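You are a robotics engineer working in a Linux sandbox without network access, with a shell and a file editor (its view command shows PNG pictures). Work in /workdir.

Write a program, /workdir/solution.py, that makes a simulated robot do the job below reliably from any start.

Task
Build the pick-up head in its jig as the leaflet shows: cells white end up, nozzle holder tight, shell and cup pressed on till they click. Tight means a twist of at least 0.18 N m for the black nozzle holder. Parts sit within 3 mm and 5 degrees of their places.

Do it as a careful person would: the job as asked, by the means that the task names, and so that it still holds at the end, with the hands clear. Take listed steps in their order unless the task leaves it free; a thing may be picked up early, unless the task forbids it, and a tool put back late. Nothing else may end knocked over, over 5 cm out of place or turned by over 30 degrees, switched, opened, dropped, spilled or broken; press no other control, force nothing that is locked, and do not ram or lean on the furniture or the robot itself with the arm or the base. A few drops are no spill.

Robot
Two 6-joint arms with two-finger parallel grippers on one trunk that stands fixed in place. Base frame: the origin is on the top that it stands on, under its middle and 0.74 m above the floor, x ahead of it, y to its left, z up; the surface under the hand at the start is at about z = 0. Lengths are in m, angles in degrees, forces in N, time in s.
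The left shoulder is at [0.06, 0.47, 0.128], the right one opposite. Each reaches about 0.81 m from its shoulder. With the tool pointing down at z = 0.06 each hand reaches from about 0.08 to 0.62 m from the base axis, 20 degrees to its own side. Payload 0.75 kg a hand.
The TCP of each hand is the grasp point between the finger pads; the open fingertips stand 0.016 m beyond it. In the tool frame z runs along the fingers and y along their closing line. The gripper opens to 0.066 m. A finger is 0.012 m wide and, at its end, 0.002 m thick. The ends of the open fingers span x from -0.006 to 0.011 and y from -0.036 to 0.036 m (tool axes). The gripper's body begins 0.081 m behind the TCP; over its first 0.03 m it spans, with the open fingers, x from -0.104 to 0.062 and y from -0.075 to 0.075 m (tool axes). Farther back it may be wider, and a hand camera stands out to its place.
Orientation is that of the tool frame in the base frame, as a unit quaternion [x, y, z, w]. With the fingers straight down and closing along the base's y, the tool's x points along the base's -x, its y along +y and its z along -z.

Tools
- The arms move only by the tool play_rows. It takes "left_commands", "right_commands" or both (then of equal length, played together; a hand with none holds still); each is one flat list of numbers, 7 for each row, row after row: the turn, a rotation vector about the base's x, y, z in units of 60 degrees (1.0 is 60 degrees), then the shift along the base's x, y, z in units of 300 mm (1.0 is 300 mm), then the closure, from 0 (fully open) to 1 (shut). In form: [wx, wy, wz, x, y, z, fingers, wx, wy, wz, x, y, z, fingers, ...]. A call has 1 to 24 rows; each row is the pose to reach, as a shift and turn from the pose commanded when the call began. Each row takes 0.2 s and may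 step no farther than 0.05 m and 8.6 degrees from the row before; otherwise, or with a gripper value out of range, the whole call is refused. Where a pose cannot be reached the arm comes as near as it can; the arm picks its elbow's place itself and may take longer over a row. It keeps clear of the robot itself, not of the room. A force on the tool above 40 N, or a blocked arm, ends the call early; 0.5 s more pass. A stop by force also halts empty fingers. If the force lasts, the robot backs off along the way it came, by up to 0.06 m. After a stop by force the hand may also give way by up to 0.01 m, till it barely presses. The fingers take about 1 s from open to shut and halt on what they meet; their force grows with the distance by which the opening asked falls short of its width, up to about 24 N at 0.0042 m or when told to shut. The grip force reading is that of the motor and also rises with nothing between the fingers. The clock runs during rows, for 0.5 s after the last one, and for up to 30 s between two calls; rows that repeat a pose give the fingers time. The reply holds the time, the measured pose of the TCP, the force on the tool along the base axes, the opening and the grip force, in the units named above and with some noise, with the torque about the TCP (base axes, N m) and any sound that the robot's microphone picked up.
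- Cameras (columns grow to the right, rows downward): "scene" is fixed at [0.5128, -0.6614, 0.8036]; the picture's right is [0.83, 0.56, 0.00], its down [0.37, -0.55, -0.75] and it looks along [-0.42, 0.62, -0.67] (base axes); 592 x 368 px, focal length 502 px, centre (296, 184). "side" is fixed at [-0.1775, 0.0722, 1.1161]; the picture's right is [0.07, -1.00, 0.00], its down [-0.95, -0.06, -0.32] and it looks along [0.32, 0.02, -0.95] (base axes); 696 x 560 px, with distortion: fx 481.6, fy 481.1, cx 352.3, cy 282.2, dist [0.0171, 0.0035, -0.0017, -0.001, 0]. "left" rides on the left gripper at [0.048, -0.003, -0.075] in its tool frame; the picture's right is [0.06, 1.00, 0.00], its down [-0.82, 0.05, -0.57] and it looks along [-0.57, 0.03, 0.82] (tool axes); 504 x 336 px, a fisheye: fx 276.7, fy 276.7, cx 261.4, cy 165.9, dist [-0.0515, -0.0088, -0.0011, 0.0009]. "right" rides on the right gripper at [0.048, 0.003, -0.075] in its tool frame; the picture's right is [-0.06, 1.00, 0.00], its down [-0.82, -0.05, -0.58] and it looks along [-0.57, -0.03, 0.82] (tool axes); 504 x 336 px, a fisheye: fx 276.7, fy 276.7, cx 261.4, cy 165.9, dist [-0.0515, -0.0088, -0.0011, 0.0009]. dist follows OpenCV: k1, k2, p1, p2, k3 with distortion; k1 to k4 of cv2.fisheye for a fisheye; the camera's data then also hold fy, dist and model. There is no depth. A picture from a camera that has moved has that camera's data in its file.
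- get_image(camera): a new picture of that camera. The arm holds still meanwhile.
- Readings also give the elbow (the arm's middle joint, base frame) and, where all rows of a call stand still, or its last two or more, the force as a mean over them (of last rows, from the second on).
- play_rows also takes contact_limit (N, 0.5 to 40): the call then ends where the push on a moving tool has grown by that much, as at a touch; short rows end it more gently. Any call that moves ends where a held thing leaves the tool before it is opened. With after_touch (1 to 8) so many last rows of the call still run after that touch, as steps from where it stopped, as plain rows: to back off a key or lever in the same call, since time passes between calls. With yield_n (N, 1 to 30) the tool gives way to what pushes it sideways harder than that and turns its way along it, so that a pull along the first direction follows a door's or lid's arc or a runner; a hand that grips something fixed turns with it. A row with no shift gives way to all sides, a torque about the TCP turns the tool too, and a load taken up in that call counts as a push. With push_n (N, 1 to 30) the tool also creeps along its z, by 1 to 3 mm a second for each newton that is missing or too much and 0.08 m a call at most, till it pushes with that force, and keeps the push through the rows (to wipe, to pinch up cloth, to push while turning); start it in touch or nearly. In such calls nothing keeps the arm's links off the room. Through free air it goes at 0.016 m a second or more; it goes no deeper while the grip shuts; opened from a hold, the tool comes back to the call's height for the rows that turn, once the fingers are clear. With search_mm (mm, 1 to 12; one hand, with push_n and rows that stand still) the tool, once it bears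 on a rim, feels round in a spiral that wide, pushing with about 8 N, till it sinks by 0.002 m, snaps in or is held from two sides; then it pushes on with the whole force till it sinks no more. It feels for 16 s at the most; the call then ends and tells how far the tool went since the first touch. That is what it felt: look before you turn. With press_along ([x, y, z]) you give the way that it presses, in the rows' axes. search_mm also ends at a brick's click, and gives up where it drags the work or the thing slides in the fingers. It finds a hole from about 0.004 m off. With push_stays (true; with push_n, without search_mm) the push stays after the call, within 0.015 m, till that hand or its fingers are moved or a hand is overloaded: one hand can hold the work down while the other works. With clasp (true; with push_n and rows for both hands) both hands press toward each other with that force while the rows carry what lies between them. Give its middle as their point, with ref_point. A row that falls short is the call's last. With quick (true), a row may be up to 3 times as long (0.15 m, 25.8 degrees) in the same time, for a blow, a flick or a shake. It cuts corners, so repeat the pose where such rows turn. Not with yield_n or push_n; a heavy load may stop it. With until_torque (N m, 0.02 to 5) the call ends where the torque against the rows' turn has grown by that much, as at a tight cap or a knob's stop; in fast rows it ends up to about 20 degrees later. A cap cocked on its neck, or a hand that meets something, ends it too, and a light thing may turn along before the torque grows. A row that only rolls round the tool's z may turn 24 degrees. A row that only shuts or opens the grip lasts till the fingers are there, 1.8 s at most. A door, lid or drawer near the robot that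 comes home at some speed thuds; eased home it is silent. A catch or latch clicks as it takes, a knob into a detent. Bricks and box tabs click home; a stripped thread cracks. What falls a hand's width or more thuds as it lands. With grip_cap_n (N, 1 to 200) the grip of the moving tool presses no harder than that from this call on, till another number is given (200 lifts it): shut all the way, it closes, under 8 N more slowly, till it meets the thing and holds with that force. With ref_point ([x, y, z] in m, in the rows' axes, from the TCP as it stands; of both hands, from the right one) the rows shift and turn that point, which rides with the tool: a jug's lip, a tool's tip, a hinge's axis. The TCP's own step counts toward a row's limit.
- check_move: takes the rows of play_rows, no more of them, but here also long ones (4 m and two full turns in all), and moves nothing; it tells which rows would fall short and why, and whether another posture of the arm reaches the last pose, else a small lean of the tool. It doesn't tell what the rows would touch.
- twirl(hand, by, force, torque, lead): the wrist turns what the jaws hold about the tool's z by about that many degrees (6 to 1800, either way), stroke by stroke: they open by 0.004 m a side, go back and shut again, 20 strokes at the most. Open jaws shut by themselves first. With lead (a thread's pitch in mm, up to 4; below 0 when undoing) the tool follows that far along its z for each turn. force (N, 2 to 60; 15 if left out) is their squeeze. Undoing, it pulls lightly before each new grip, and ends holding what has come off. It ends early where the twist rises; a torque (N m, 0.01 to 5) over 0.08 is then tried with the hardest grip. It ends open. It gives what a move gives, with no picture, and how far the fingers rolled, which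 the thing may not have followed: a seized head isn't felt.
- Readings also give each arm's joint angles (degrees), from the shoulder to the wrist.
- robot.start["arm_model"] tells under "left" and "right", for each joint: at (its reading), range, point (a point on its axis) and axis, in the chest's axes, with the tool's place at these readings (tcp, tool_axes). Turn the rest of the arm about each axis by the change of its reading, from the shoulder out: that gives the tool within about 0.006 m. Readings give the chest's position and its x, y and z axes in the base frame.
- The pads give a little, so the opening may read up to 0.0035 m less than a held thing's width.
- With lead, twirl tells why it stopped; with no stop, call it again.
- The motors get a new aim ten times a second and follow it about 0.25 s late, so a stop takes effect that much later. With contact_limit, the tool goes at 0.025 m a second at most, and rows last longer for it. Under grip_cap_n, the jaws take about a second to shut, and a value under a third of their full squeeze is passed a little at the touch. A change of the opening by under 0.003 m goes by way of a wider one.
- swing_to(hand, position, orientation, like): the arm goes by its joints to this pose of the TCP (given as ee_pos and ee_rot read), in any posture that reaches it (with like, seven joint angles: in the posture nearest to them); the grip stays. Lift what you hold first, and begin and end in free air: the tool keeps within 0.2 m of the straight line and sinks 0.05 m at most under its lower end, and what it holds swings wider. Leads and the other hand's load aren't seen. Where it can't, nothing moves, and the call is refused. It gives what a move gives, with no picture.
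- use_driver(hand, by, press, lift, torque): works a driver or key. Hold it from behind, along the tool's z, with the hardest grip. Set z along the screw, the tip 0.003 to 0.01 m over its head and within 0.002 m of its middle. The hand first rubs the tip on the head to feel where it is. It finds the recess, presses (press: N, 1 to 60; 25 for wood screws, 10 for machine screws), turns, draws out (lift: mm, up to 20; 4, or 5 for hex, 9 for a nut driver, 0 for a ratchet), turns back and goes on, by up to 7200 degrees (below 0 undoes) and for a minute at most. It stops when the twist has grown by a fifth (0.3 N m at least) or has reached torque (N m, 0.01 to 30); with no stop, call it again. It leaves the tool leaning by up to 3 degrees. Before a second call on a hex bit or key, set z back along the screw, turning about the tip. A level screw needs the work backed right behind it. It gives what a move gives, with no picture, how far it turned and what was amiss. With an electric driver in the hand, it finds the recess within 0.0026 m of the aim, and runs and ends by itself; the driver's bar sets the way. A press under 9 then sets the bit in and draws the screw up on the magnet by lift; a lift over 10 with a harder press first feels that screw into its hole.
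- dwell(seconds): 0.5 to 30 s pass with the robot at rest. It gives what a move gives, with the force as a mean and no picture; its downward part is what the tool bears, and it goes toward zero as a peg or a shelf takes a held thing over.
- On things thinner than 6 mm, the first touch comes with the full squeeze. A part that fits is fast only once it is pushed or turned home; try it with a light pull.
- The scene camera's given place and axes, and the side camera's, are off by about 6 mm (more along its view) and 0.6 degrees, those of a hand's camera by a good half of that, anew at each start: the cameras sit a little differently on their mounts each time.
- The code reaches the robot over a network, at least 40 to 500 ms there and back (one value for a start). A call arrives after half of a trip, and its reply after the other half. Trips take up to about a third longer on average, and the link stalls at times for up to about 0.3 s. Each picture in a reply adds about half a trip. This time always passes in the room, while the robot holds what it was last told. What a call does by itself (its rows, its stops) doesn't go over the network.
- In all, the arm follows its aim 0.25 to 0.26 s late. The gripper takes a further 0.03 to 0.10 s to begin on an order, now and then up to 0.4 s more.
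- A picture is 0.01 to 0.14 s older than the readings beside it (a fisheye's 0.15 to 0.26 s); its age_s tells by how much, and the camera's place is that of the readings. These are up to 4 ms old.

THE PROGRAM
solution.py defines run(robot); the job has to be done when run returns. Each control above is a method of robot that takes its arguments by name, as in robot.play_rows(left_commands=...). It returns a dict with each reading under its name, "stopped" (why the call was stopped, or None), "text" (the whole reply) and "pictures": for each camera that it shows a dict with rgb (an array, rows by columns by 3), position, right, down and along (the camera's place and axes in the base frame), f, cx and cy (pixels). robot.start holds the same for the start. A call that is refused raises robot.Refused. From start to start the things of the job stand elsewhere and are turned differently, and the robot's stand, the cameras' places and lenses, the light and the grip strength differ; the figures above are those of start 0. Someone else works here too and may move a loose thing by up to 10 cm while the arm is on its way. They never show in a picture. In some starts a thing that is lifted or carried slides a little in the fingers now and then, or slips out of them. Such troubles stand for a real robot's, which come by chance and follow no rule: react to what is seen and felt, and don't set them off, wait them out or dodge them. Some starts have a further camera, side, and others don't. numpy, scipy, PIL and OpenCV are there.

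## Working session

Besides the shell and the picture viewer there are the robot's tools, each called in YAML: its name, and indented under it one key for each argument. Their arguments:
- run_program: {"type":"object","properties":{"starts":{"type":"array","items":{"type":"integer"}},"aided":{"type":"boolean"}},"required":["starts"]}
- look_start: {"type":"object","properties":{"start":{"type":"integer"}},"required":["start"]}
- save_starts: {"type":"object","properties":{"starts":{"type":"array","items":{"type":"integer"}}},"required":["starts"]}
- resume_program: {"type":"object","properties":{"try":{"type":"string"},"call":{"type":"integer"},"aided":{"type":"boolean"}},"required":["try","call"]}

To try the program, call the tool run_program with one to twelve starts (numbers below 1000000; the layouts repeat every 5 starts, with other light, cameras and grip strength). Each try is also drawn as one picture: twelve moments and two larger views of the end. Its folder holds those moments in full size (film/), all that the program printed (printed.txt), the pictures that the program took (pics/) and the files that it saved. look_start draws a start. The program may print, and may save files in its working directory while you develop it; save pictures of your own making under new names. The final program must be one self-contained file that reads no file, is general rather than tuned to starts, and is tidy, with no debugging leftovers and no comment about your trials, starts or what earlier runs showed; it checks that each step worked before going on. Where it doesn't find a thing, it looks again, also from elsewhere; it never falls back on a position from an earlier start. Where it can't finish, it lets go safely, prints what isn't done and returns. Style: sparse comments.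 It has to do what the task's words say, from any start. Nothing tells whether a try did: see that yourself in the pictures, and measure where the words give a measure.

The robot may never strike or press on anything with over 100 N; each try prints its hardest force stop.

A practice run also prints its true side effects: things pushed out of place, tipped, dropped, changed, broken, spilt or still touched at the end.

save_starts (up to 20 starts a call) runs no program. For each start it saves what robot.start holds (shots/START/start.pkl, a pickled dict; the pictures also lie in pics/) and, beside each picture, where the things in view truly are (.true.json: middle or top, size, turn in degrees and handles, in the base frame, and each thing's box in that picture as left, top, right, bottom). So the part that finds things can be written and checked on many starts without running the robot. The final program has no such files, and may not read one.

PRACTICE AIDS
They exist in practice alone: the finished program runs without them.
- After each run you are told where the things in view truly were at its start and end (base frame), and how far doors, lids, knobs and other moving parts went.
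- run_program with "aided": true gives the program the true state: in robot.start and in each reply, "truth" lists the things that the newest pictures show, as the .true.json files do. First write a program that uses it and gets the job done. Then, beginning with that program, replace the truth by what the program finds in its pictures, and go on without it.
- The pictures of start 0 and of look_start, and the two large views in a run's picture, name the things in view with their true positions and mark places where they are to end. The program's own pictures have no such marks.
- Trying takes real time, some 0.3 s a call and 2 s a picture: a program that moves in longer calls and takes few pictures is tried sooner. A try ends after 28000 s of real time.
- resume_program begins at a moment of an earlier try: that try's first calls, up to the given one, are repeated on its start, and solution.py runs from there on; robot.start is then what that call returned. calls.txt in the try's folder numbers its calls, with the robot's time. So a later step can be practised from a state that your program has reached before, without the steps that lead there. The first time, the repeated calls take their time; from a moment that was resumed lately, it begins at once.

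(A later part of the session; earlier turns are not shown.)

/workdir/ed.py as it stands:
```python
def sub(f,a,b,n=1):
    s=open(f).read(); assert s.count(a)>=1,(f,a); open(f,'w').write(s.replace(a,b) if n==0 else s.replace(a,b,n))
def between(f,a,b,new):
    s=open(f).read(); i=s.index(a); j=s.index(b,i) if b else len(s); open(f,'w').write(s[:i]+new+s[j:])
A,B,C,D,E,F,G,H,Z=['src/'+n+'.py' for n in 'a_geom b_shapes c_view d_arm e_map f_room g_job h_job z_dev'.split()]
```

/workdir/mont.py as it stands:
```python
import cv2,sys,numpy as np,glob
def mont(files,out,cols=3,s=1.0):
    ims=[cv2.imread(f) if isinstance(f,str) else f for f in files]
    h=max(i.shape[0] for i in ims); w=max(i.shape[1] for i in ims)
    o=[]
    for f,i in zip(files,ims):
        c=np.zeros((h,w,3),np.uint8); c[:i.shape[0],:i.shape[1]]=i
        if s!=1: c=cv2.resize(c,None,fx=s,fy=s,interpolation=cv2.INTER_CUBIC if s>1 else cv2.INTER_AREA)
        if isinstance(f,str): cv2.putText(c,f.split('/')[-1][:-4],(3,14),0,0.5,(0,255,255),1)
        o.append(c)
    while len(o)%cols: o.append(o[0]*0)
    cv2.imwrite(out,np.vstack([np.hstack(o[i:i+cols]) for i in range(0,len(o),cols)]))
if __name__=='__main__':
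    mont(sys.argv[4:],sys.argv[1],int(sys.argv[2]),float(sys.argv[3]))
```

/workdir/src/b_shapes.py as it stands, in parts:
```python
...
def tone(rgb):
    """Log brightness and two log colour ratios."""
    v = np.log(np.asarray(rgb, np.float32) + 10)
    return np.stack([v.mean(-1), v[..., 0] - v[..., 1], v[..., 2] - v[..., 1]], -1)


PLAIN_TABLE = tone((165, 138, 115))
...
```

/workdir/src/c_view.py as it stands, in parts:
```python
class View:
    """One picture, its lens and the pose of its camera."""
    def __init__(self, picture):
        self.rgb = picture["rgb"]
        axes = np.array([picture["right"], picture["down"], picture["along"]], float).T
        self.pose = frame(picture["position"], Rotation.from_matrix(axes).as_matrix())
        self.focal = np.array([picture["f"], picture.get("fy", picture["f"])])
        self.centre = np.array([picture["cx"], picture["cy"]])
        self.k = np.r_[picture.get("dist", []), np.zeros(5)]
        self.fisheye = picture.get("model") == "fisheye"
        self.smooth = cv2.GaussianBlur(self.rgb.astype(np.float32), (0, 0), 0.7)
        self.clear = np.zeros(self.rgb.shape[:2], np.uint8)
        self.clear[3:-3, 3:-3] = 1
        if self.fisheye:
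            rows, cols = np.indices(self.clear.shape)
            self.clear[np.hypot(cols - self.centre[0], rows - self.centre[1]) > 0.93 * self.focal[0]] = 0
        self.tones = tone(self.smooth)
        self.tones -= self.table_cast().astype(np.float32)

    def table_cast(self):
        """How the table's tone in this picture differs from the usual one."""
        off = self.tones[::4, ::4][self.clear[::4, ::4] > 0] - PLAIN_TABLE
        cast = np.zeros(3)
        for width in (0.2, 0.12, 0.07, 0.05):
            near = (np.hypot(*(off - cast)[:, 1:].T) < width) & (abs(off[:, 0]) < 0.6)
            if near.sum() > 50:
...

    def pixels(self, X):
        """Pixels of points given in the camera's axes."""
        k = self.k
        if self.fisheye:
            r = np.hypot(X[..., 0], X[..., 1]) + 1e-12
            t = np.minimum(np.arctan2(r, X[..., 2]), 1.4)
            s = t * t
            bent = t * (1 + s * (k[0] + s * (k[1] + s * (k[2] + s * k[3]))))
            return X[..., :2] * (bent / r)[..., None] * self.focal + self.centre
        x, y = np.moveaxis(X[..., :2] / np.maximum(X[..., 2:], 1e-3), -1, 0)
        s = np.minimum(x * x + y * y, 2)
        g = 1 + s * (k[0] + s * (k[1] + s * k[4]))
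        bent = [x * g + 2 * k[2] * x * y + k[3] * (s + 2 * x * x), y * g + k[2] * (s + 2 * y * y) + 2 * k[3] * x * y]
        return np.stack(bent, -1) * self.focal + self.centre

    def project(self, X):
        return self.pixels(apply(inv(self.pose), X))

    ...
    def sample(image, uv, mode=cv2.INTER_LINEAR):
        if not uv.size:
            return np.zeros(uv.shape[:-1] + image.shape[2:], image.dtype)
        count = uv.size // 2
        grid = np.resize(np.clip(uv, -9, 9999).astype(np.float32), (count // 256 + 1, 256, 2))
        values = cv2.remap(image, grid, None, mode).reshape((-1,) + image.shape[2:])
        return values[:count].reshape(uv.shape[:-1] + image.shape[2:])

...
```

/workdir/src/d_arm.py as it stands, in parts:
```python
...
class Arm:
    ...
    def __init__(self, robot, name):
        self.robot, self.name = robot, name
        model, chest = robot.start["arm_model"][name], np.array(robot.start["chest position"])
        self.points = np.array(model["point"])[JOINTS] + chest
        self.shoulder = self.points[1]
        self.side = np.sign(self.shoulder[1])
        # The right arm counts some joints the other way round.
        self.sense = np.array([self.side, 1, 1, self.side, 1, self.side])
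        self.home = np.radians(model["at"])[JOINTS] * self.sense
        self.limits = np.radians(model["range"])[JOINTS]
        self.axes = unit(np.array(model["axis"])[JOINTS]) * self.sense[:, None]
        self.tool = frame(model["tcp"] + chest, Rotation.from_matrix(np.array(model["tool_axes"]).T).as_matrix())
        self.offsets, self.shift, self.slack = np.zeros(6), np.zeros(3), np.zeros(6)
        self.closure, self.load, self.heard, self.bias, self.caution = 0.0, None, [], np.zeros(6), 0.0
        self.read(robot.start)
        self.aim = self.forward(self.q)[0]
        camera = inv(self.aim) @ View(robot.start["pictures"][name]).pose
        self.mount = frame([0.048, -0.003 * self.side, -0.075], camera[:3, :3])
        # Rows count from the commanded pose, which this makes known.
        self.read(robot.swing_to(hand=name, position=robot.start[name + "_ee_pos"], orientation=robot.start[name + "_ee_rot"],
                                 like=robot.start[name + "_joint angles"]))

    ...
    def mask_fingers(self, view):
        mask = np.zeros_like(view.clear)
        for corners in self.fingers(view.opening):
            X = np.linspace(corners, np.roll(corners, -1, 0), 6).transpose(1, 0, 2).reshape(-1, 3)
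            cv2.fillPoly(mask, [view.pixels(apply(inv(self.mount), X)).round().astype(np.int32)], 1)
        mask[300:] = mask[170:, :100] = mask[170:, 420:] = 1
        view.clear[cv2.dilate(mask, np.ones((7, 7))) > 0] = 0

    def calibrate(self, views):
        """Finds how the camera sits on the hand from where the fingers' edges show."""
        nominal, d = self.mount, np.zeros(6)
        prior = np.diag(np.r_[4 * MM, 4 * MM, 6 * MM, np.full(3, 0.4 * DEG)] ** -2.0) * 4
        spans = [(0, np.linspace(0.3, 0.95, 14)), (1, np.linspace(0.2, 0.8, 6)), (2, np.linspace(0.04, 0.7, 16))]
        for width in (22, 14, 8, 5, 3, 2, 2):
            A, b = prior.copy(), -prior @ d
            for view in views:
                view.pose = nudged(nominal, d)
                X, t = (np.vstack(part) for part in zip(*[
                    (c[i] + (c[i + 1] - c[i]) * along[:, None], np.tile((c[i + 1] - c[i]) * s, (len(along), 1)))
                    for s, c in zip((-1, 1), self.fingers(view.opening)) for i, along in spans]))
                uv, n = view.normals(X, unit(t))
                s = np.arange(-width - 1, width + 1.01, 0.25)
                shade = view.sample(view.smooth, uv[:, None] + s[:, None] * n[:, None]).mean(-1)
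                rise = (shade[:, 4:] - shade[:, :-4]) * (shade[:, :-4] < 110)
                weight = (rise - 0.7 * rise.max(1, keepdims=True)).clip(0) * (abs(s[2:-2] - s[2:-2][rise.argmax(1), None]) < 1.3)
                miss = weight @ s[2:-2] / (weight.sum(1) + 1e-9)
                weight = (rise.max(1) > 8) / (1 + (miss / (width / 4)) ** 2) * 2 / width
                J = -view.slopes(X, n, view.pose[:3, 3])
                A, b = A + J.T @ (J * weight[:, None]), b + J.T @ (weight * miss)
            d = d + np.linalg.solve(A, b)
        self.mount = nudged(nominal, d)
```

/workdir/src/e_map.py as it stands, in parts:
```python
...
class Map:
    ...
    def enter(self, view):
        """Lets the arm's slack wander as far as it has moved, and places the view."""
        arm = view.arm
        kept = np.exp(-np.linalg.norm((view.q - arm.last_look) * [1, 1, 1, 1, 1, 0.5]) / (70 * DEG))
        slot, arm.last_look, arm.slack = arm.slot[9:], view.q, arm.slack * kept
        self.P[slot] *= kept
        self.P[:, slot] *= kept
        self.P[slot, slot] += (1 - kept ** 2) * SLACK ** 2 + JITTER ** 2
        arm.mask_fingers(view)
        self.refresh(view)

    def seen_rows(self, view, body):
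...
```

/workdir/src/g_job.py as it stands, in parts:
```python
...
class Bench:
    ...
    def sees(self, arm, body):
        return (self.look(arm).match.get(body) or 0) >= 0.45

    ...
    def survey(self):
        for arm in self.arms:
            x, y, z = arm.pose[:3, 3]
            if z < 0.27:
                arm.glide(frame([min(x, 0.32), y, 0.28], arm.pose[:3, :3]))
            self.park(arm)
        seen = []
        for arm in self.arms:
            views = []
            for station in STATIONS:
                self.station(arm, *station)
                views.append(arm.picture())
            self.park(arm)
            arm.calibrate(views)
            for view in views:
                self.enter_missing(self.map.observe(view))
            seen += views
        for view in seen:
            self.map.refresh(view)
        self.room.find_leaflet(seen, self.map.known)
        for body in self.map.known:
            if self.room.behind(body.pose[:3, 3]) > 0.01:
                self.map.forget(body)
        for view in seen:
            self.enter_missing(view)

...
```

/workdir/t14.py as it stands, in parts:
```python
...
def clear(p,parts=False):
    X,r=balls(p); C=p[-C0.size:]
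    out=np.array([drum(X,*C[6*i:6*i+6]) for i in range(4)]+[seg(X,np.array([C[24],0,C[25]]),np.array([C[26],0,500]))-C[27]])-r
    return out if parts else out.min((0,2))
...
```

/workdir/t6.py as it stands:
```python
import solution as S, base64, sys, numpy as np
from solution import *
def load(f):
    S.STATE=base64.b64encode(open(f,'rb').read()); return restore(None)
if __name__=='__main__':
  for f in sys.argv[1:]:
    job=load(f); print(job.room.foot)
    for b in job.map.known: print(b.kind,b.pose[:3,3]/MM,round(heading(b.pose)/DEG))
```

```bash
cd /workdir; grep "step\|look\|insert\|TROUBLE" runs/041_start9/say.txt | sed 's/None |.*//; s/  */ /g' | awk '/insert shell/{n++; print} n>=1&&n<=4{ if(/step/){l=$0} else if(l){print l; l=""}}' | tr '\n' ';' | sed 's/ step //g; s/insert/\ninsert/g'; echo; python3 - <<'E'
import pickle,numpy as np
st,L=pickle.load(open('runs/041_start9/log.pkl','rb'))
for i in (188,208,222,460+60,1250):
    while L[i][0]!='get_image': i+=1
    print(i,[(t['name'][:9],t.get('centre'),t.get('turn'),t.get('tilt')) for t in L[i][2]['truth'] if any(k in t['name'] for k in ('shell','plate','pump','cell'))])
print(L[i][2]['truth'][0])
E
```

```text
insert shell 0.0;[-0.18 -0.38 -1.05] [ 0. -3.2 5.5] ;[ 0.01 0.2 -1.01] [-0.3 -0.9 5.5] ;[-0.36 0.61 -0.92] [-0.4 0.8 5.7] ;[ 0.08 0.96 -0.67] [0.5 0.2 4.5] ;[-0.25 1.18 -0.29] [0.4 0.7 5.8] ;[-0.02 0.49 -0.67] [-0.2 0.4 7.1] ;[-0.04 0.48 -0.16] [-0.3 1.1 6.3] ;[0.2 1.69 0.19] [-0.5 0.1 8.9] ;[-0.53 1.02 0.34] [-0.4 -0.6 8.6] ;[-0.17 0.19 0.52] [-0.2 0.1 4.4] ;[0.3 1.42 0.14] [-0.8 0.1 8.3] ;[-0.14 1. 0.5 ] [ 0. -1.2 5.9] ;[ 0.15 -0.39 0.44] [ 1.9 -1.5 3.9] ;[-0.47 1.4 0.35] [-0.4 1.1 7.3] ;[-0.37 0.5 -0.24] [-0.4 -1.4 3.9] ;[-0.08 0.27 0.31] [-0.6 0.7 5.3] ;[0.16 0.35 0.32] [ 1.4 -1.4 5.3] ;
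insert shell 0.06;[-0.42 0.66 2.99] [-0.6 2.4 7.8] ;[-0.38 2.08 3.02] [-0.6 3.2 7.1] ;[-0.23 0.58 2.93] [0.3 0.3 6.3] ;[0.39 0.19 2.87] [0.8 0. 7.6] ;[0.09 0.59 2.51] [-0.6 1.3 7. ] ;[-0. 0.57 2.55] [-0.1 0.3 8. ] ;[-0.47 0.7 2.65] [ 0.5 -0.2 10.1] ;[-0.41 0.24 2.63] [ 0.5 -0.4 5.3] ;[0.26 0.81 2.41] [0.4 1.3 8. ] ;[-0.14 0.26 2.88] [ 0. -1.3 5.2] ;[-0.56 0.16 2.68] [-0.4 -0.2 7.4] ;[-0.26 1.03 2.34] [-0.1 0.4 9.1] ;[-0.45 0.18 2.4 ] [ 0.3 -0.2 9.1] ;[ 0.14 0.77 -0.3 ] [-0.5 0.1 8.2] ;[-0.61 0.34 0.07] [-0.6 0.2 6.2] ;[-0.32 1.62 -0.08] [0.5 0.5 5.4] ;[-1.06 0.24 0.6 ] [ 0.7 -0.1 5.4] ;
insert shell 0.06;[-0.18 0.67 -1.06] [-0.6 0.5 7.5] ;[ 0.2 0.35 -1.25] [ 1.4 -0.1 7.3] ;[-0.67 0.11 -1.02] [-0.1 0.3 8.3] ;[-0.43 0.53 -1.24] [ 0.8 -2. 9.7] ;[-0.14 0.32 -1.18] [-0.5 1.3 5.9] ;[-0.36 0.76 -1.11] [0.4 1.5 5.9] ;[-0.36 0.62 -1.16] [0.7 1.2 6.4] ;[-0.58 0.44 -1.01] [-0.1 1. 8.5] ;[-0.39 0.63 -0.96] [ 0. -0.5 6.6] ;[-0.62 0.99 -1.05] [0.7 0.3 6.2] ;[-0.35 0.69 -1.21] [0. 2. 9.6] ;[-0.29 0.46 -0.91] [-0.1 -0.7 6.5] ;[-0.06 0.34 -1.29] [ 0.6 -0.1 8.2] ;[ 0.21 0.49 -1.18] [-0.6 0.8 6.2] ;[ 0.23 0.79 -0.85] [0.6 0.6 6.1] ;[-0.21 0.21 -1.17] [ 1.3 -3. 6.6] ;[-0.14 -0.59 0.56] [-0.5 -1.2 6.8] ;
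insert shell 0.06;[ 0.09 0.73 -1.36] [0.1 0.5 5.7] ;[-0.54 0.39 -1.44] [0.4 0.9 7.1] ;[-0.46 0.74 -1.39] [-0.4 0.3 6.5] ;[-0.12 0.85 -1.47] [-0.3 1.1 6.1] ;[-0.64 0.84 -1.03] [-0.2 0.3 7.4] ;[-0.06 0.49 -1.05] [ 1.1 -1.3 7.2] ;[-0.12 0.85 -1.16] [-0.1 -0.4 8.3] ;[-0.24 0.45 -1.11] [0. 0.8 7.4] ;[-0.29 -0.11 -0.82] [-0.3 -1.2 5.5] ;[-0.4 0.69 -1.06] [-0.9 1.7 6. ] ;[ 0.06 0.19 -0.75] [ 0.7 -2.1 7.3] ;[-0.65 0.31 -1.03] [-0.6 -0.5 6.8] ;[-0. 0.74 -1. ] [0.1 0.1 7.8] ;[ 0.18 -0.14 -6.97] [-0.6 -0.5 4.4] ;[ 0.01 0.22 -8.37] [ 0. -0.3 2.7] ;
188 [('purple ce', [0.0, -0.131, 0.039], None, 0), ('purple ce', [0.0, -0.15, 0.039], None, 0), ('small air', [0.019, -0.14, 0.04], None, 0), ('white she', [0.01, -0.139, 0.075], None, 1), ('grey end ', [0.01, -0.14, 0.018], None, 0)]
208 [('purple ce', [0.0, -0.13, 0.039], None, 0), ('purple ce', [0.0, -0.15, 0.039], None, 0), ('small air', [0.019, -0.139, 0.04], None, 0), ('white she', [0.01, -0.138, 0.075], None, 1), ('grey end ', [0.01, -0.14, 0.018], None, 0)]
222 [('purple ce', [0.0, -0.13, 0.039], None, 0), ('purple ce', [0.0, -0.149, 0.039], None, 2), ('small air', [0.019, -0.139, 0.04], None, 0), ('white she', [0.011, -0.138, 0.075], None, 1), ('grey end ', [0.01, -0.14, 0.018], None, 0)]
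524 [('purple ce', [0.0, -0.13, 0.039], None, 0), ('purple ce', [0.0, -0.149, 0.039], None, 0), ('small air', [0.019, -0.139, 0.04], None, 0), ('white she', [0.012, -0.139, 0.071], None, 1), ('grey end ', [0.01, -0.14, 0.018], None, 0)]
1251 [('purple ce', [0.001, -0.131, 0.039], None, 0), ('purple ce', [0.001, -0.15, 0.039], None, 0), ('small air', [0.02, -0.14, 0.04], None, 0), ('white she', [0.011, -0.14, 0.075], None, 0), ('grey end ', [0.01, -0.14, 0.018], None, 0)]
{'name': 'purple cell', 'centre': [0.001, -0.131, 0.039], 'size': [0.014, 0.014, 0.05], 'yaw': -123.0, 'tilt': 0, 'foot_top_z': [0.014, 0.064]}
```

```bash
cd /workdir; cat > t24.py <<'E'
import pickle,numpy as np,sys
st,L=pickle.load(open(f'runs/{sys.argv[1]}/log.pkl','rb'))
n=0
for i,l in enumerate(L):
    if l[0]=='get_image':
        n+=1
        if int(sys.argv[2])<=n<=int(sys.argv[3]): print(n,i,[(t['name'][-5:],(np.array(t.get('centre'))*1000).round().astype(int).tolist(),t.get('yaw'),t.get('tilt')) for t in l[2]['truth'] if any(k in t['name'] for k in sys.argv[4:])])
E
python3 t24.py 041_start9 38 50 shell plate; python3 t24.py 041_start9 70 76 shell plate; python3 mont.py v/m.jpg 2 0.7 runs/041_start9/o041.jpg runs/041_start9/o042.jpg runs/041_start9/o045.jpg runs/041_start9/o074.jpg
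```

```text
38 163 [('shell', [18, -308, 35], 97.0, 0), ('plate', [10, -140, 18], 90.0, 0)]
39 165 [('shell', [18, -308, 35], 97.0, 0), ('plate', [10, -140, 18], 90.0, 0)]
40 170 [('shell', [18, -308, 35], 97.0, 0), ('plate', [10, -140, 18], 90.0, 0)]
41 179 [('shell', [18, -308, 81], 97.0, 0), ('plate', [10, -140, 18], 90.0, 0)]
42 181 [('shell', [10, -137, 125], 91.0, 1), ('plate', [10, -140, 18], 90.0, 0)]
43 183 [('shell', [11, -138, 105], 89.0, 1), ('plate', [10, -140, 18], 90.0, 0)]
44 185 [('shell', [10, -138, 83], 89.0, 1), ('plate', [10, -140, 18], 90.0, 0)]
45 188 [('shell', [10, -139, 75], 89.0, 1), ('plate', [10, -140, 18], 90.0, 0)]
46 208 [('shell', [10, -138, 75], 89.0, 1), ('plate', [10, -140, 18], 90.0, 0)]
47 222 [('shell', [11, -138, 75], 89.0, 1), ('plate', [10, -140, 18], 90.0, 0)]
48 237 [('shell', [11, -139, 75], 89.0, 1), ('plate', [10, -140, 18], 90.0, 0)]
49 252 [('shell', [9, -138, 76], 89.0, 0), ('plate', [10, -140, 18], 90.0, 0)]
50 267 [('shell', [10, -138, 73], 89.0, 1), ('plate', [10, -140, 18], 90.0, 0)]
70 475 [('shell', [10, -137, 122], 90.0, 1), ('plate', [10, -140, 18], 90.0, 0)]
71 477 [('shell', [10, -139, 101], 90.0, 1), ('plate', [10, -140, 18], 90.0, 0)]
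72 479 [('shell', [10, -140, 80], 89.0, 1), ('plate', [10, -140, 18], 90.0, 0)]
73 483 [('shell', [10, -139, 71], 90.0, 1), ('plate', [10, -140, 18], 90.0, 0)]
74 496 [('shell', [10, -139, 71], 90.0, 1), ('plate', [10, -140, 18], 90.0, 0)]
75 510 [('shell', [11, -139, 72], 90.0, 1), ('plate', [10, -140, 18], 90.0, 0)]
76 524 [('shell', [12, -139, 71], 90.0, 1), ('plate', [10, -140, 18], 90.0, 0)]
```

View /workdir/v/m.jpg

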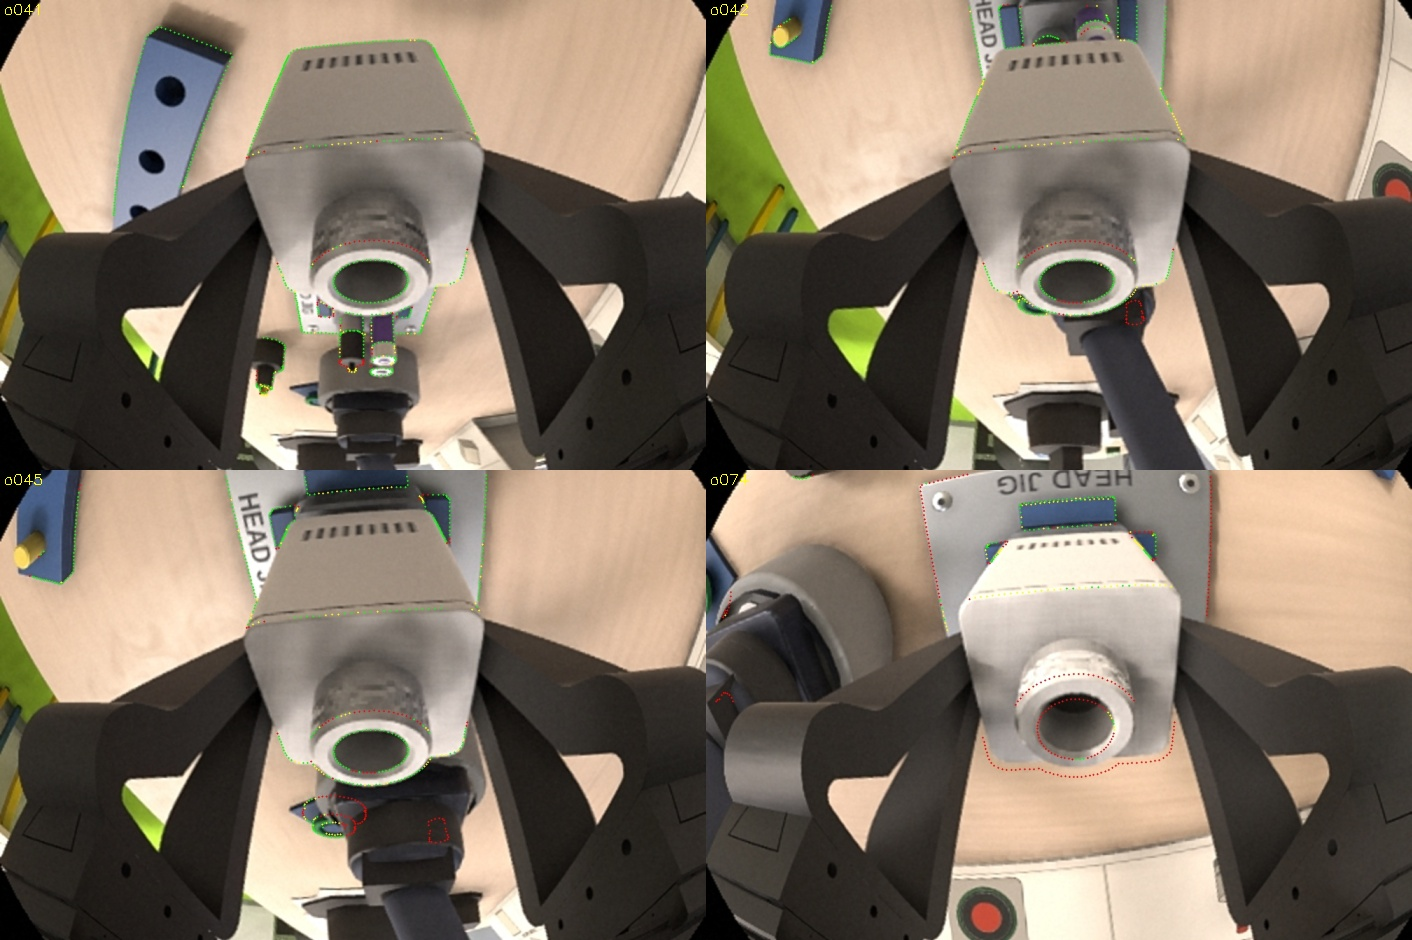

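```bash
cd /workdir; grep "look6[0-9]\|look7[0-4]\| held 0\|pick\|set down" runs/041_start9/say.txt | sed -n '/look60/,/look74/p' | sed 's/  */ /g' | cut -c1-200;  python3 t24.py 041_start9 61 69 shell;  python3 mont.py v/m.jpg 3 0.5 runs/041_start9/o06[4-9].jpg runs/041_start9/o07[0-2].jpg
```

```text
 look60 c423 [-0.15 0.09 -0.05 0.01 0.05 0.01] shel:0.73 jig:0.80 rack:0.93 seal:0.43 cup:0.00 held [12.92 -0.08 45.86] [-10.82 0.22]
set down shell 2.130379614385383 [150. -90. 0.]
 look61 c436 [ 0.25 0.08 -0.01 -0.07 -0.03 -0.15] shel:0.67 jig:0.97 end :1.00 nozz:0.94 held [12.66 -0.04 46.56] [-11.33 0.18]
 look62 c438 [ 0.08 -0.06 0.21 -0.04 0.08 -0.02] shel:0.76 jig:0.93 end :0.95 nozz:0.92 held [12.61 -0.03 46.75] [-11.46 0.18]
 look63 c440 [ 0.11 -0.43 0.05 0.05 -0.01 0.06] shel:0.79 jig:0.95 end :0.89 held [12.54 -0.05 46.85] [-11.5 0.18]
 look64 c442 [ 0.24 0.06 0.1 0.03 -0.01 -0. ] shel:0.76 jig:0.93 end :0.91 held [12.56 -0.01 46.94] [-11.58 0.13]
 look65 c445 [ 0.16 -0.08 0.14 0.02 -0. 0.02] shel:0.82 jig:0.93 held [12.56 0.04 47. ] [-11.61 0.09]
pick shell right 0.27 lean 0.0 yaw 178.5619697055999
 look66 c457 [-1.08 -0.83 -0.15 -0.27 0.38 0.02] rack:0.95 jig:0.94 shel:0.94 end :0.96 nozz:0.84 filt:1.00 pump:0.79 cell:0.95 cell:0.97 
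 look67 c459 [ 0.18 0.12 -0.28 -0.14 -0.1 0.09] rack:0.96 jig:0.93 shel:0.97 end :0.86 nozz:0.84 filt:1.00 pump:0.77 cell:0.79 cell:0.92 
 look68 c463 [-0.25 0.19 -0.05 -0.05 0.01 0.02] rack:0.97 jig:0.92 shel:0.91 end :0.88 nozz:0.82 filt:1.00 pump:0.76 
 held 0.0449 32.9 [ 2.67 -0. 46.32] [-0.05 0. ]
 look69 c474 [-0.04 -0.25 0.05 -0.03 -0.08 0.01] shel:0.85 rack:0.98 jig:0.95 end :1.00 filt:1.00 pump:0.75 cell:0.87 cell:0.90 held [ 2.42 -0.26 46.2 ] [0.3 0.33]
 look70 c476 [-0.18 0.39 -0.12 0.01 -0.02 -0.19] shel:0.00 jig:0.54 end :0.78 seal:0.72 pump:0.00 cup:0.00 held [ 2.42 -0.26 46.2 ] [0.3 0.33]
 look71 c478 [-0.2 -0.05 0.04 -0.03 -0.02 -0.05] shel:0.00 jig:0.60 end :0.90 seal:0.58 cup:0.00 held [ 2.42 -0.26 46.2 ] [0.3 0.33]
 look72 c480 [ 0.42 0.14 0.12 0.04 -0.07 -0.04] shel:0.00 jig:0.48 end :0.85 nozz:0.73 cup:0.00 held [ 2.42 -0.26 46.2 ] [0.3 0.33]
 look73 c484 [-0.24 -0.08 -0.11 -0.01 -0.03 -0. ] shel:0.00 jig:0.53 end :0.86 cup:0.00 held [ 2.42 -0.26 46.2 ] [0.3 0.33]
 look74 c497 [-0.21 0.01 0.04 -0. 0.02 -0.02] shel:0.42 jig:0.43 end :0.85 cup:0.00 held [ 2.42 -0.26 46.2 ] [0.3 0.33]
61 435 [('shell', [155, -91, 123], 89.0, 1)]
62 437 [('shell', [154, -91, 100], 90.0, 1)]
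63 439 [('shell', [155, -92, 77], 89.0, 1)]
64 441 [('shell', [155, -91, 55], 90.0, 1)]
65 444 [('shell', [154, -91, 47], 89.0, 0)]
66 456 [('shell', [154, -89, 35], 89.0, 0)]
67 458 [('shell', [154, -89, 35], 89.0, 0)]
68 462 [('shell', [154, -89, 35], 89.0, 0)]
69 473 [('shell', [155, -89, 80], 89.0, 0)]
```

View /workdir/v/m.jpg

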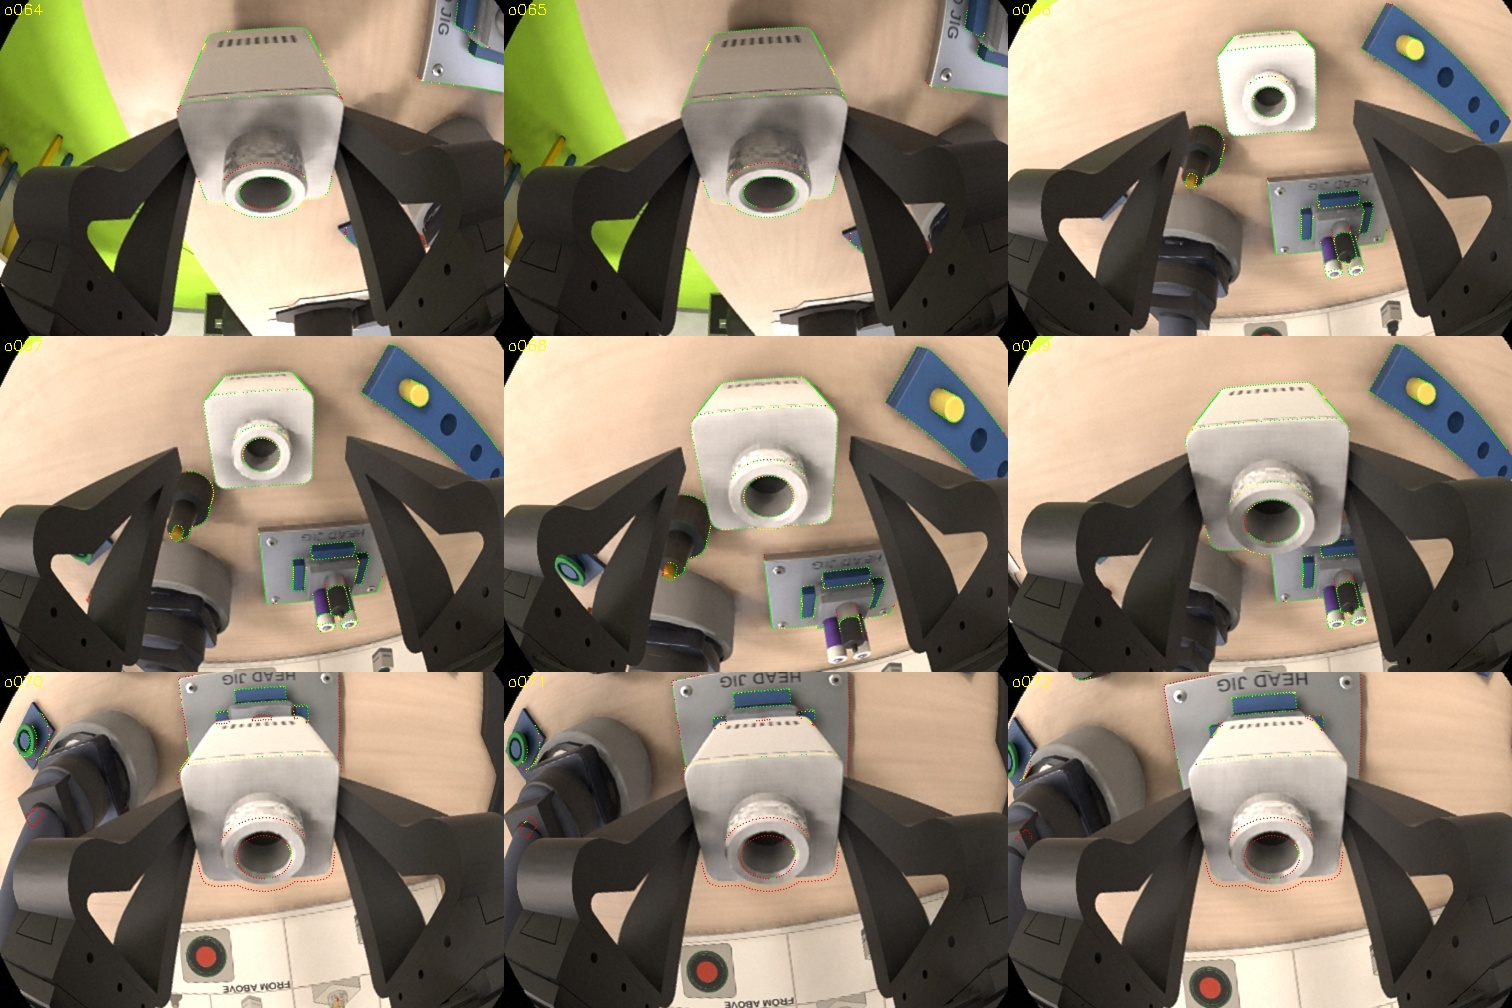

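```bash
cd /workdir; cat > t25.py <<'E'
from t6 import *
import pickle
for run in sys.argv[1:]:
    st,L=pickle.load(open(f'runs/{run}/log.pkl','rb'))
    out={'left':[],'right':[]}
    n=0
    for l in L:
        if l[0]=='get_image':
            n+=1; cam=l[1]['camera']; v=View(l[2]['pictures'][cam]); out[cam].append(np.r_[n,tone(v.smooth)[5,5]-v.tones[5,5]])
    for cam,o in out.items():
        o=np.array(o); m=np.median(o[:,1:],0); bad=o[np.hypot(*(o[:,2:]-m[1:]).T)>0.06]
        print(run,cam,len(o),'median',m,'sd',o[:,1:].std(0),'first',o[:5,2:].ravel(),'bad',len(bad),bad[:3].ravel())
E
python3 t25.py 041_start9 041_start4 041_start14 041_start6 041_start11 041_start8 041_start13 041_start2 041_start7
```

```text
041_start9 left 11 median [ 0.21 -0.01 -0.02] sd [0.05 0.   0.  ] first [-0.02 -0.01 -0.02 -0.02 -0.02 -0.02 -0.01 -0.02 -0.01 -0.02] bad 0 []
041_start9 right 146 median [ 0.26 -0.02  0.02] sd [0.06 0.05 0.04] first [-0.    0.   -0.01  0.01 -0.01  0.01 -0.01  0.01 -0.01  0.01] bad 59 [61.    0.16 -0.09  0.07 62.    0.19 -0.08  0.06 63.    0.23 -0.09  0.06]
041_start4 left 11 median [ 0.15 -0.03  0.04] sd [0.04 0.   0.  ] first [-0.03  0.04 -0.03  0.04 -0.03  0.04 -0.03  0.04 -0.03  0.03] bad 0 []
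041_start4 right 49 median [ 0.26 -0.04  0.04] sd [0.06 0.01 0.01] first [-0.03  0.02 -0.04  0.03 -0.04  0.04 -0.04  0.04 -0.04  0.04] bad 0 []
041_start14 left 17 median [ 0.02 -0.06  0.03] sd [0.07 0.   0.  ] first [-0.06  0.03 -0.06  0.03 -0.06  0.03 -0.06  0.03 -0.06  0.03] bad 0 []
041_start14 right 50 median [ 0.06 -0.06  0.06] sd [0.05 0.   0.01] first [-0.05  0.04 -0.06  0.06 -0.06  0.06 -0.06  0.06 -0.06  0.06] bad 0 []
041_start6 left 93 median [-0.18  0.01 -0.02] sd [0.06 0.01 0.01] first [ 0.01 -0.02  0.01 -0.02  0.01 -0.01  0.01 -0.01 -0.08  0.07] bad 1 [ 5.   -0.   -0.08  0.07]
041_start6 right 13 median [-0.08 -0.06  0.04] sd [0.1 0.  0. ] first [-0.07  0.04 -0.06  0.04 -0.06  0.04 -0.06  0.04 -0.06  0.04] bad 0 []
041_start11 left 104 median [-0.06  0.02 -0.07] sd [0.08 0.01 0.01] first [ 0.03 -0.08  0.02 -0.07  0.02 -0.07  0.02 -0.06 -0.06  0.01] bad 1 [ 5.    0.21 -0.06  0.01]
041_start11 right 13 median [-0.19  0.01 -0.06] sd [0.09 0.   0.  ] first [-0.   -0.05  0.   -0.06  0.   -0.06  0.01 -0.06  0.01 -0.06] bad 0 []
041_start8 left 90 median [-0.07 -0.02 -0.04] sd [0.07 0.02 0.02] first [-0.02 -0.04 -0.02 -0.04 -0.02 -0.04 -0.03 -0.02 -0.03 -0.01] bad 12 [43.   -0.04 -0.09  0.03 44.   -0.03 -0.09  0.03 45.   -0.1  -0.09  0.03]
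041_start8 right 32 median [ 0.01 -0.01 -0.06] sd [0.09 0.   0.  ] first [-0.01 -0.05 -0.01 -0.05 -0.01 -0.05 -0.01 -0.05 -0.01 -0.06] bad 0 []
041_start13 left 77 median [ 0.12 -0.06  0.01] sd [0.08 0.01 0.02] first [-0.07  0.01 -0.06  0.01 -0.07  0.03 -0.08  0.05 -0.08  0.05] bad 3 [40.    0.21 -0.15  0.11 48.    0.27 -0.1   0.07 49.    0.26 -0.1   0.07]
041_start13 right 33 median [-0.    0.   -0.05] sd [0.07 0.   0.01] first [-0.   -0.04  0.   -0.05  0.   -0.05  0.   -0.05  0.   -0.05] bad 0 []
041_start2 left 50 median [-0.01  0.02 -0.08] sd [0.07 0.01 0.01] first [ 0.02 -0.08  0.02 -0.08  0.01 -0.06  0.01 -0.05  0.01 -0.04] bad 0 []
041_start2 right 5 median [-0.03 -0.02 -0.05] sd [0.06 0.   0.  ] first [-0.03 -0.04 -0.02 -0.05 -0.02 -0.05 -0.02 -0.05 -0.02 -0.05] bad 0 []
041_start7 left 50 median [ 0.19 -0.06  0.04] sd [0.07 0.   0.01] first [-0.06  0.04 -0.06  0.04 -0.06  0.05 -0.07  0.06 -0.07  0.06] bad 0 []
041_start7 right 5 median [ 0.37 -0.04 -0.01] sd [0.07 0.01 0.  ] first [-0.05 -0.01 -0.05 -0.01 -0.03 -0.01 -0.04 -0.01 -0.03 -0.02] bad 0 []
```

```bash
cd /workdir; python3 - <<'X'
from ed import *
between(C,'        self.tones = tone(self.smooth)\n','    def pixels(','''        self.tones = tone(self.smooth)

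    def balance(self, cast):
        """Takes the camera's colour cast and the exposure out of the tones, going by the table."""
        off = self.tones[::4, ::4][self.clear[::4, ::4] > 0] - PLAIN_TABLE
        bare = (np.hypot(*(off - cast)[:, 1:].T) < 0.05) & (abs(off - cast)[:, 0] < 0.6)
        self.tones -= (np.median(off[bare], 0) if bare.sum() > 200 else cast).astype(np.float32)

''')
sub(D,'''    def calibrate(self, views):''','''    def find_cast(self, views):
        """Finds the camera's colour cast from the strip of table between the arms."""
        spots = np.stack(np.meshgrid(np.arange(-0.02, 0.16, 0.005), np.arange(0.05, 0.33, 0.005) * self.side, [0.0]), -1)
        tones = []
        for view in views:
            self.mask_fingers(view)
            uv = view.project(spots)
            tones.append(view.sample(view.tones, uv)[view.sees(uv)])
        self.cast = np.median(np.vstack(tones), 0) - PLAIN_TABLE

    def calibrate(self, views):''')
sub(D,'''self.bias, self.caution = 0.0, None, [], np.zeros(6), 0.0
''','''self.bias, self.caution = 0.0, None, [], np.zeros(6), 0.0
        self.cast = np.zeros(3)
''')
sub(E,'''        arm.mask_fingers(view)
''','''        arm.mask_fingers(view)
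        view.balance(arm.cast)
''')
sub(G,'''            arm.calibrate(views)
''','''            arm.find_cast(views)
            arm.calibrate(views)
''')
X
for s in 3 14 4; do grep -v sink runs/041_start$s/say.txt | sed -n '/checkpoint 5/,$p' | sed 's/  */ /g' | cut -c1-170 | head -14; done; python3 t24.py 041_start3 60 75 seal | cut -c1-150;  python3 t24.py 041_start14 55 70 seal| cut -c1-150
```

```text
== checkpoint 5 call 329 t None
pick seal ring right 0.6 lean 11.999999999999986 yaw 100.16084643655078
 route 1 [0.3] 14
 route 1 [0.3] 15
 look60 c332 [-1.1 -0.55 0.33 -0.02 -0.16 0.12] jig:0.61 shel:0.72 seal:0.92 filt:0.90 
 route 1 [0.3] 3
 look61 c334 [-0.25 0.31 -0.7 0.02 0. 0.12] jig:0.56 seal:0.82 shel:0.85 
 look62 c341 [0.01 0.03 0. 0.05 0.02 0.02] jig:0.50 seal:0.85 shel:0.00 
 look63 c343 [ 0.03 0.02 -0.12 0. -0. -0.01] jig:0.00 seal:0.84 
 look64 c347 [-0.08 0.12 -0.02 -0.01 0. -0.01] jig:0.09 seal:0.91 
 held 0.0037 29.2 [ 6.11 15.2 20.75] [-12.26 0. ]
TROUBLE the right arm was stopped (stopped in row 5 (right hand): the held thing left the tool; the commanded pose is now the measured one) call 358
 route 1 [0.3] 15
 route 1 [0.3] 23
== checkpoint 5 call 268 t None
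pick seal ring left 1.13 lean 11.999999999999986 yaw 279.1120821721672
 route 1 [0.3] 15
 route 1 [0.3] 16
 look56 c271 [-1.49 0.74 0.37 0.05 -0.22 -0.21] jig:0.39 seal:0.84 shel:0.47 nozz:0.99 
 route 1 [0.3] 3
 look57 c273 [-0.5 -0.15 0.07 -0.05 -0.05 -0.17] jig:0.35 seal:0.86 shel:0.00 nozz:0.93 
 look58 c279 [ 0.11 0.21 0.02 -0.06 0.12 0. ] jig:0.68 seal:0.87 shel:0.82 nozz:0.98 
 look59 c281 [-0.21 -0.27 -0.22 -0.07 0.01 0. ] jig:0.53 seal:0.90 nozz:0.86 
 look60 c285 [-0.03 -0.01 -0.21 -0.01 -0.04 -0.09] jig:0.43 seal:0.89 cup:0.91 nozz:1.00 
 held 0.0036 27.3 [ 5.54 15.2 20.44] [-11.85 0. ]
TROUBLE the left arm was stopped (stopped in row 5 (left hand): the held thing left the tool; the commanded pose is now the measured one) call 297
 route 1 [0.3] 25
 look61 c306 [ 0.62 -0.19 0.11 0.1 -0.1 0.12] 
== checkpoint 5 call 264 t None
pick seal ring left 1.12 lean 11.999999999999986 yaw 279.4929375877231
 route 1 [0.3] 15
 route 1 [0.3] 16
 look55 c267 [-1.81 0.59 0.22 -0.11 -0.2 -0.31] jig:0.44 seal:0.85 shel:0.45 nozz:0.98 
 route 1 [0.3] 3
 look56 c269 [-0.27 -0.27 -0.4 -0. 0. 0.01] jig:0.33 seal:0.82 shel:0.00 nozz:0.96 cup:0.82 
 look57 c275 [ 0.06 0.18 -0.38 -0.01 0.1 0.03] jig:0.74 seal:0.87 shel:0.00 nozz:0.94 cup:0.75 
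 look58 c277 [ 0.12 0.05 0.41 -0.07 -0.01 -0.13] jig:0.56 seal:0.86 nozz:0.83 cup:0.90 
 look59 c281 [-0.08 0.05 -0.36 -0. -0.04 0.01] jig:0.44 seal:0.94 cup:0.78 nozz:0.83 
 held 0.0055 20.9 [ 3.93 15.2 20.23] [-11.8 0. ]
 look60 c291 [ 0.37 -0.01 -0.1 -0.02 -0.07 -0.01] seal:0.79 jig:0.70 cup:0.82 held [10.2 14.85 19.53] [-18.05 -0.07]
insert seal ring 0.16
60 331 [(' ring', [27, -118, 15], 68.0, 0), (' rest', [27, -118, 8], -112.0, 0)]
61 333 [(' ring', [27, -118, 15], 68.0, 0), (' rest', [27, -118, 8], -112.0, 0)]
62 340 [(' ring', [33, -117, 15], 67.0, 0), (' rest', [31, -117, 8], -113.0, 0)]
63 342 [(' ring', [33, -117, 15], 67.0, 0), (' rest', [31, -117, 8], -113.0, 0)]
64 346 [(' ring', [33, -117, 15], 67.0, 0), (' rest', [31, -117, 8], -113.0, 0)]
65 367 [(' ring', [31, -122, 15], 85.0, 0)]
66 370 [(' ring', [31, -122, 15], 85.0, 0)]
67 372 [(' ring', [31, -122, 15], 85.0, 0), (' rest', [33, -120, 8], -105.0, 0)]
68 374 [(' ring', [31, -122, 15], 85.0, 0), (' rest', [33, -120, 8], -105.0, 0)]
69 376 [(' ring', [31, -122, 15], 85.0, 0), (' rest', [33, -120, 8], -105.0, 0)]
70 380 [(' ring', [31, -122, 15], 85.0, 0), (' rest', [33, -120, 8], -105.0, 0)]
55 267 [(' ring', [55, 95, 15], -58.0, 0), (' rest', [55, 95, 8], 122.0, 0)]
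56 270 [(' ring', [55, 95, 15], -58.0, 0), (' rest', [55, 95, 8], 122.0, 0)]
57 272 [(' ring', [55, 95, 15], -58.0, 0), (' rest', [55, 95, 8], 122.0, 0)]
58 278 [(' ring', [48, 95, 15], -61.0, 0), (' rest', [50, 95, 8], 121.0, 0)]
59 280 [(' ring', [48, 95, 15], -61.0, 0), (' rest', [50, 95, 8], 121.0, 0)]
60 284 [(' ring', [48, 95, 15], -61.0, 0), (' rest', [50, 95, 8], 121.0, 0)]
61 305 [(' ring', [50, 98, 15], -63.0, 0), (' rest', [49, 97, 8], 121.0, 0)]
62 307 [(' ring', [50, 98, 15], -63.0, 0), (' rest', [49, 97, 8], 121.0, 0)]
63 309 [(' ring', [50, 98, 15], -63.0, 0), (' rest', [49, 97, 8], 121.0, 0)]
64 316 [(' ring', [44, 105, 15], -58.0, 0), (' rest', [46, 103, 8], 121.0, 0)]
65 318 [(' ring', [44, 105, 15], -58.0, 0), (' rest', [46, 103, 8], 121.0, 0)]
66 324 [(' ring', [44, 105, 15], -58.0, 0), (' rest', [46, 103, 8], 121.0, 0)]
67 336 [(' ring', [48, 107, 36], -42.0, 5), (' rest', [48, 106, 8], 129.0, 0)]
```

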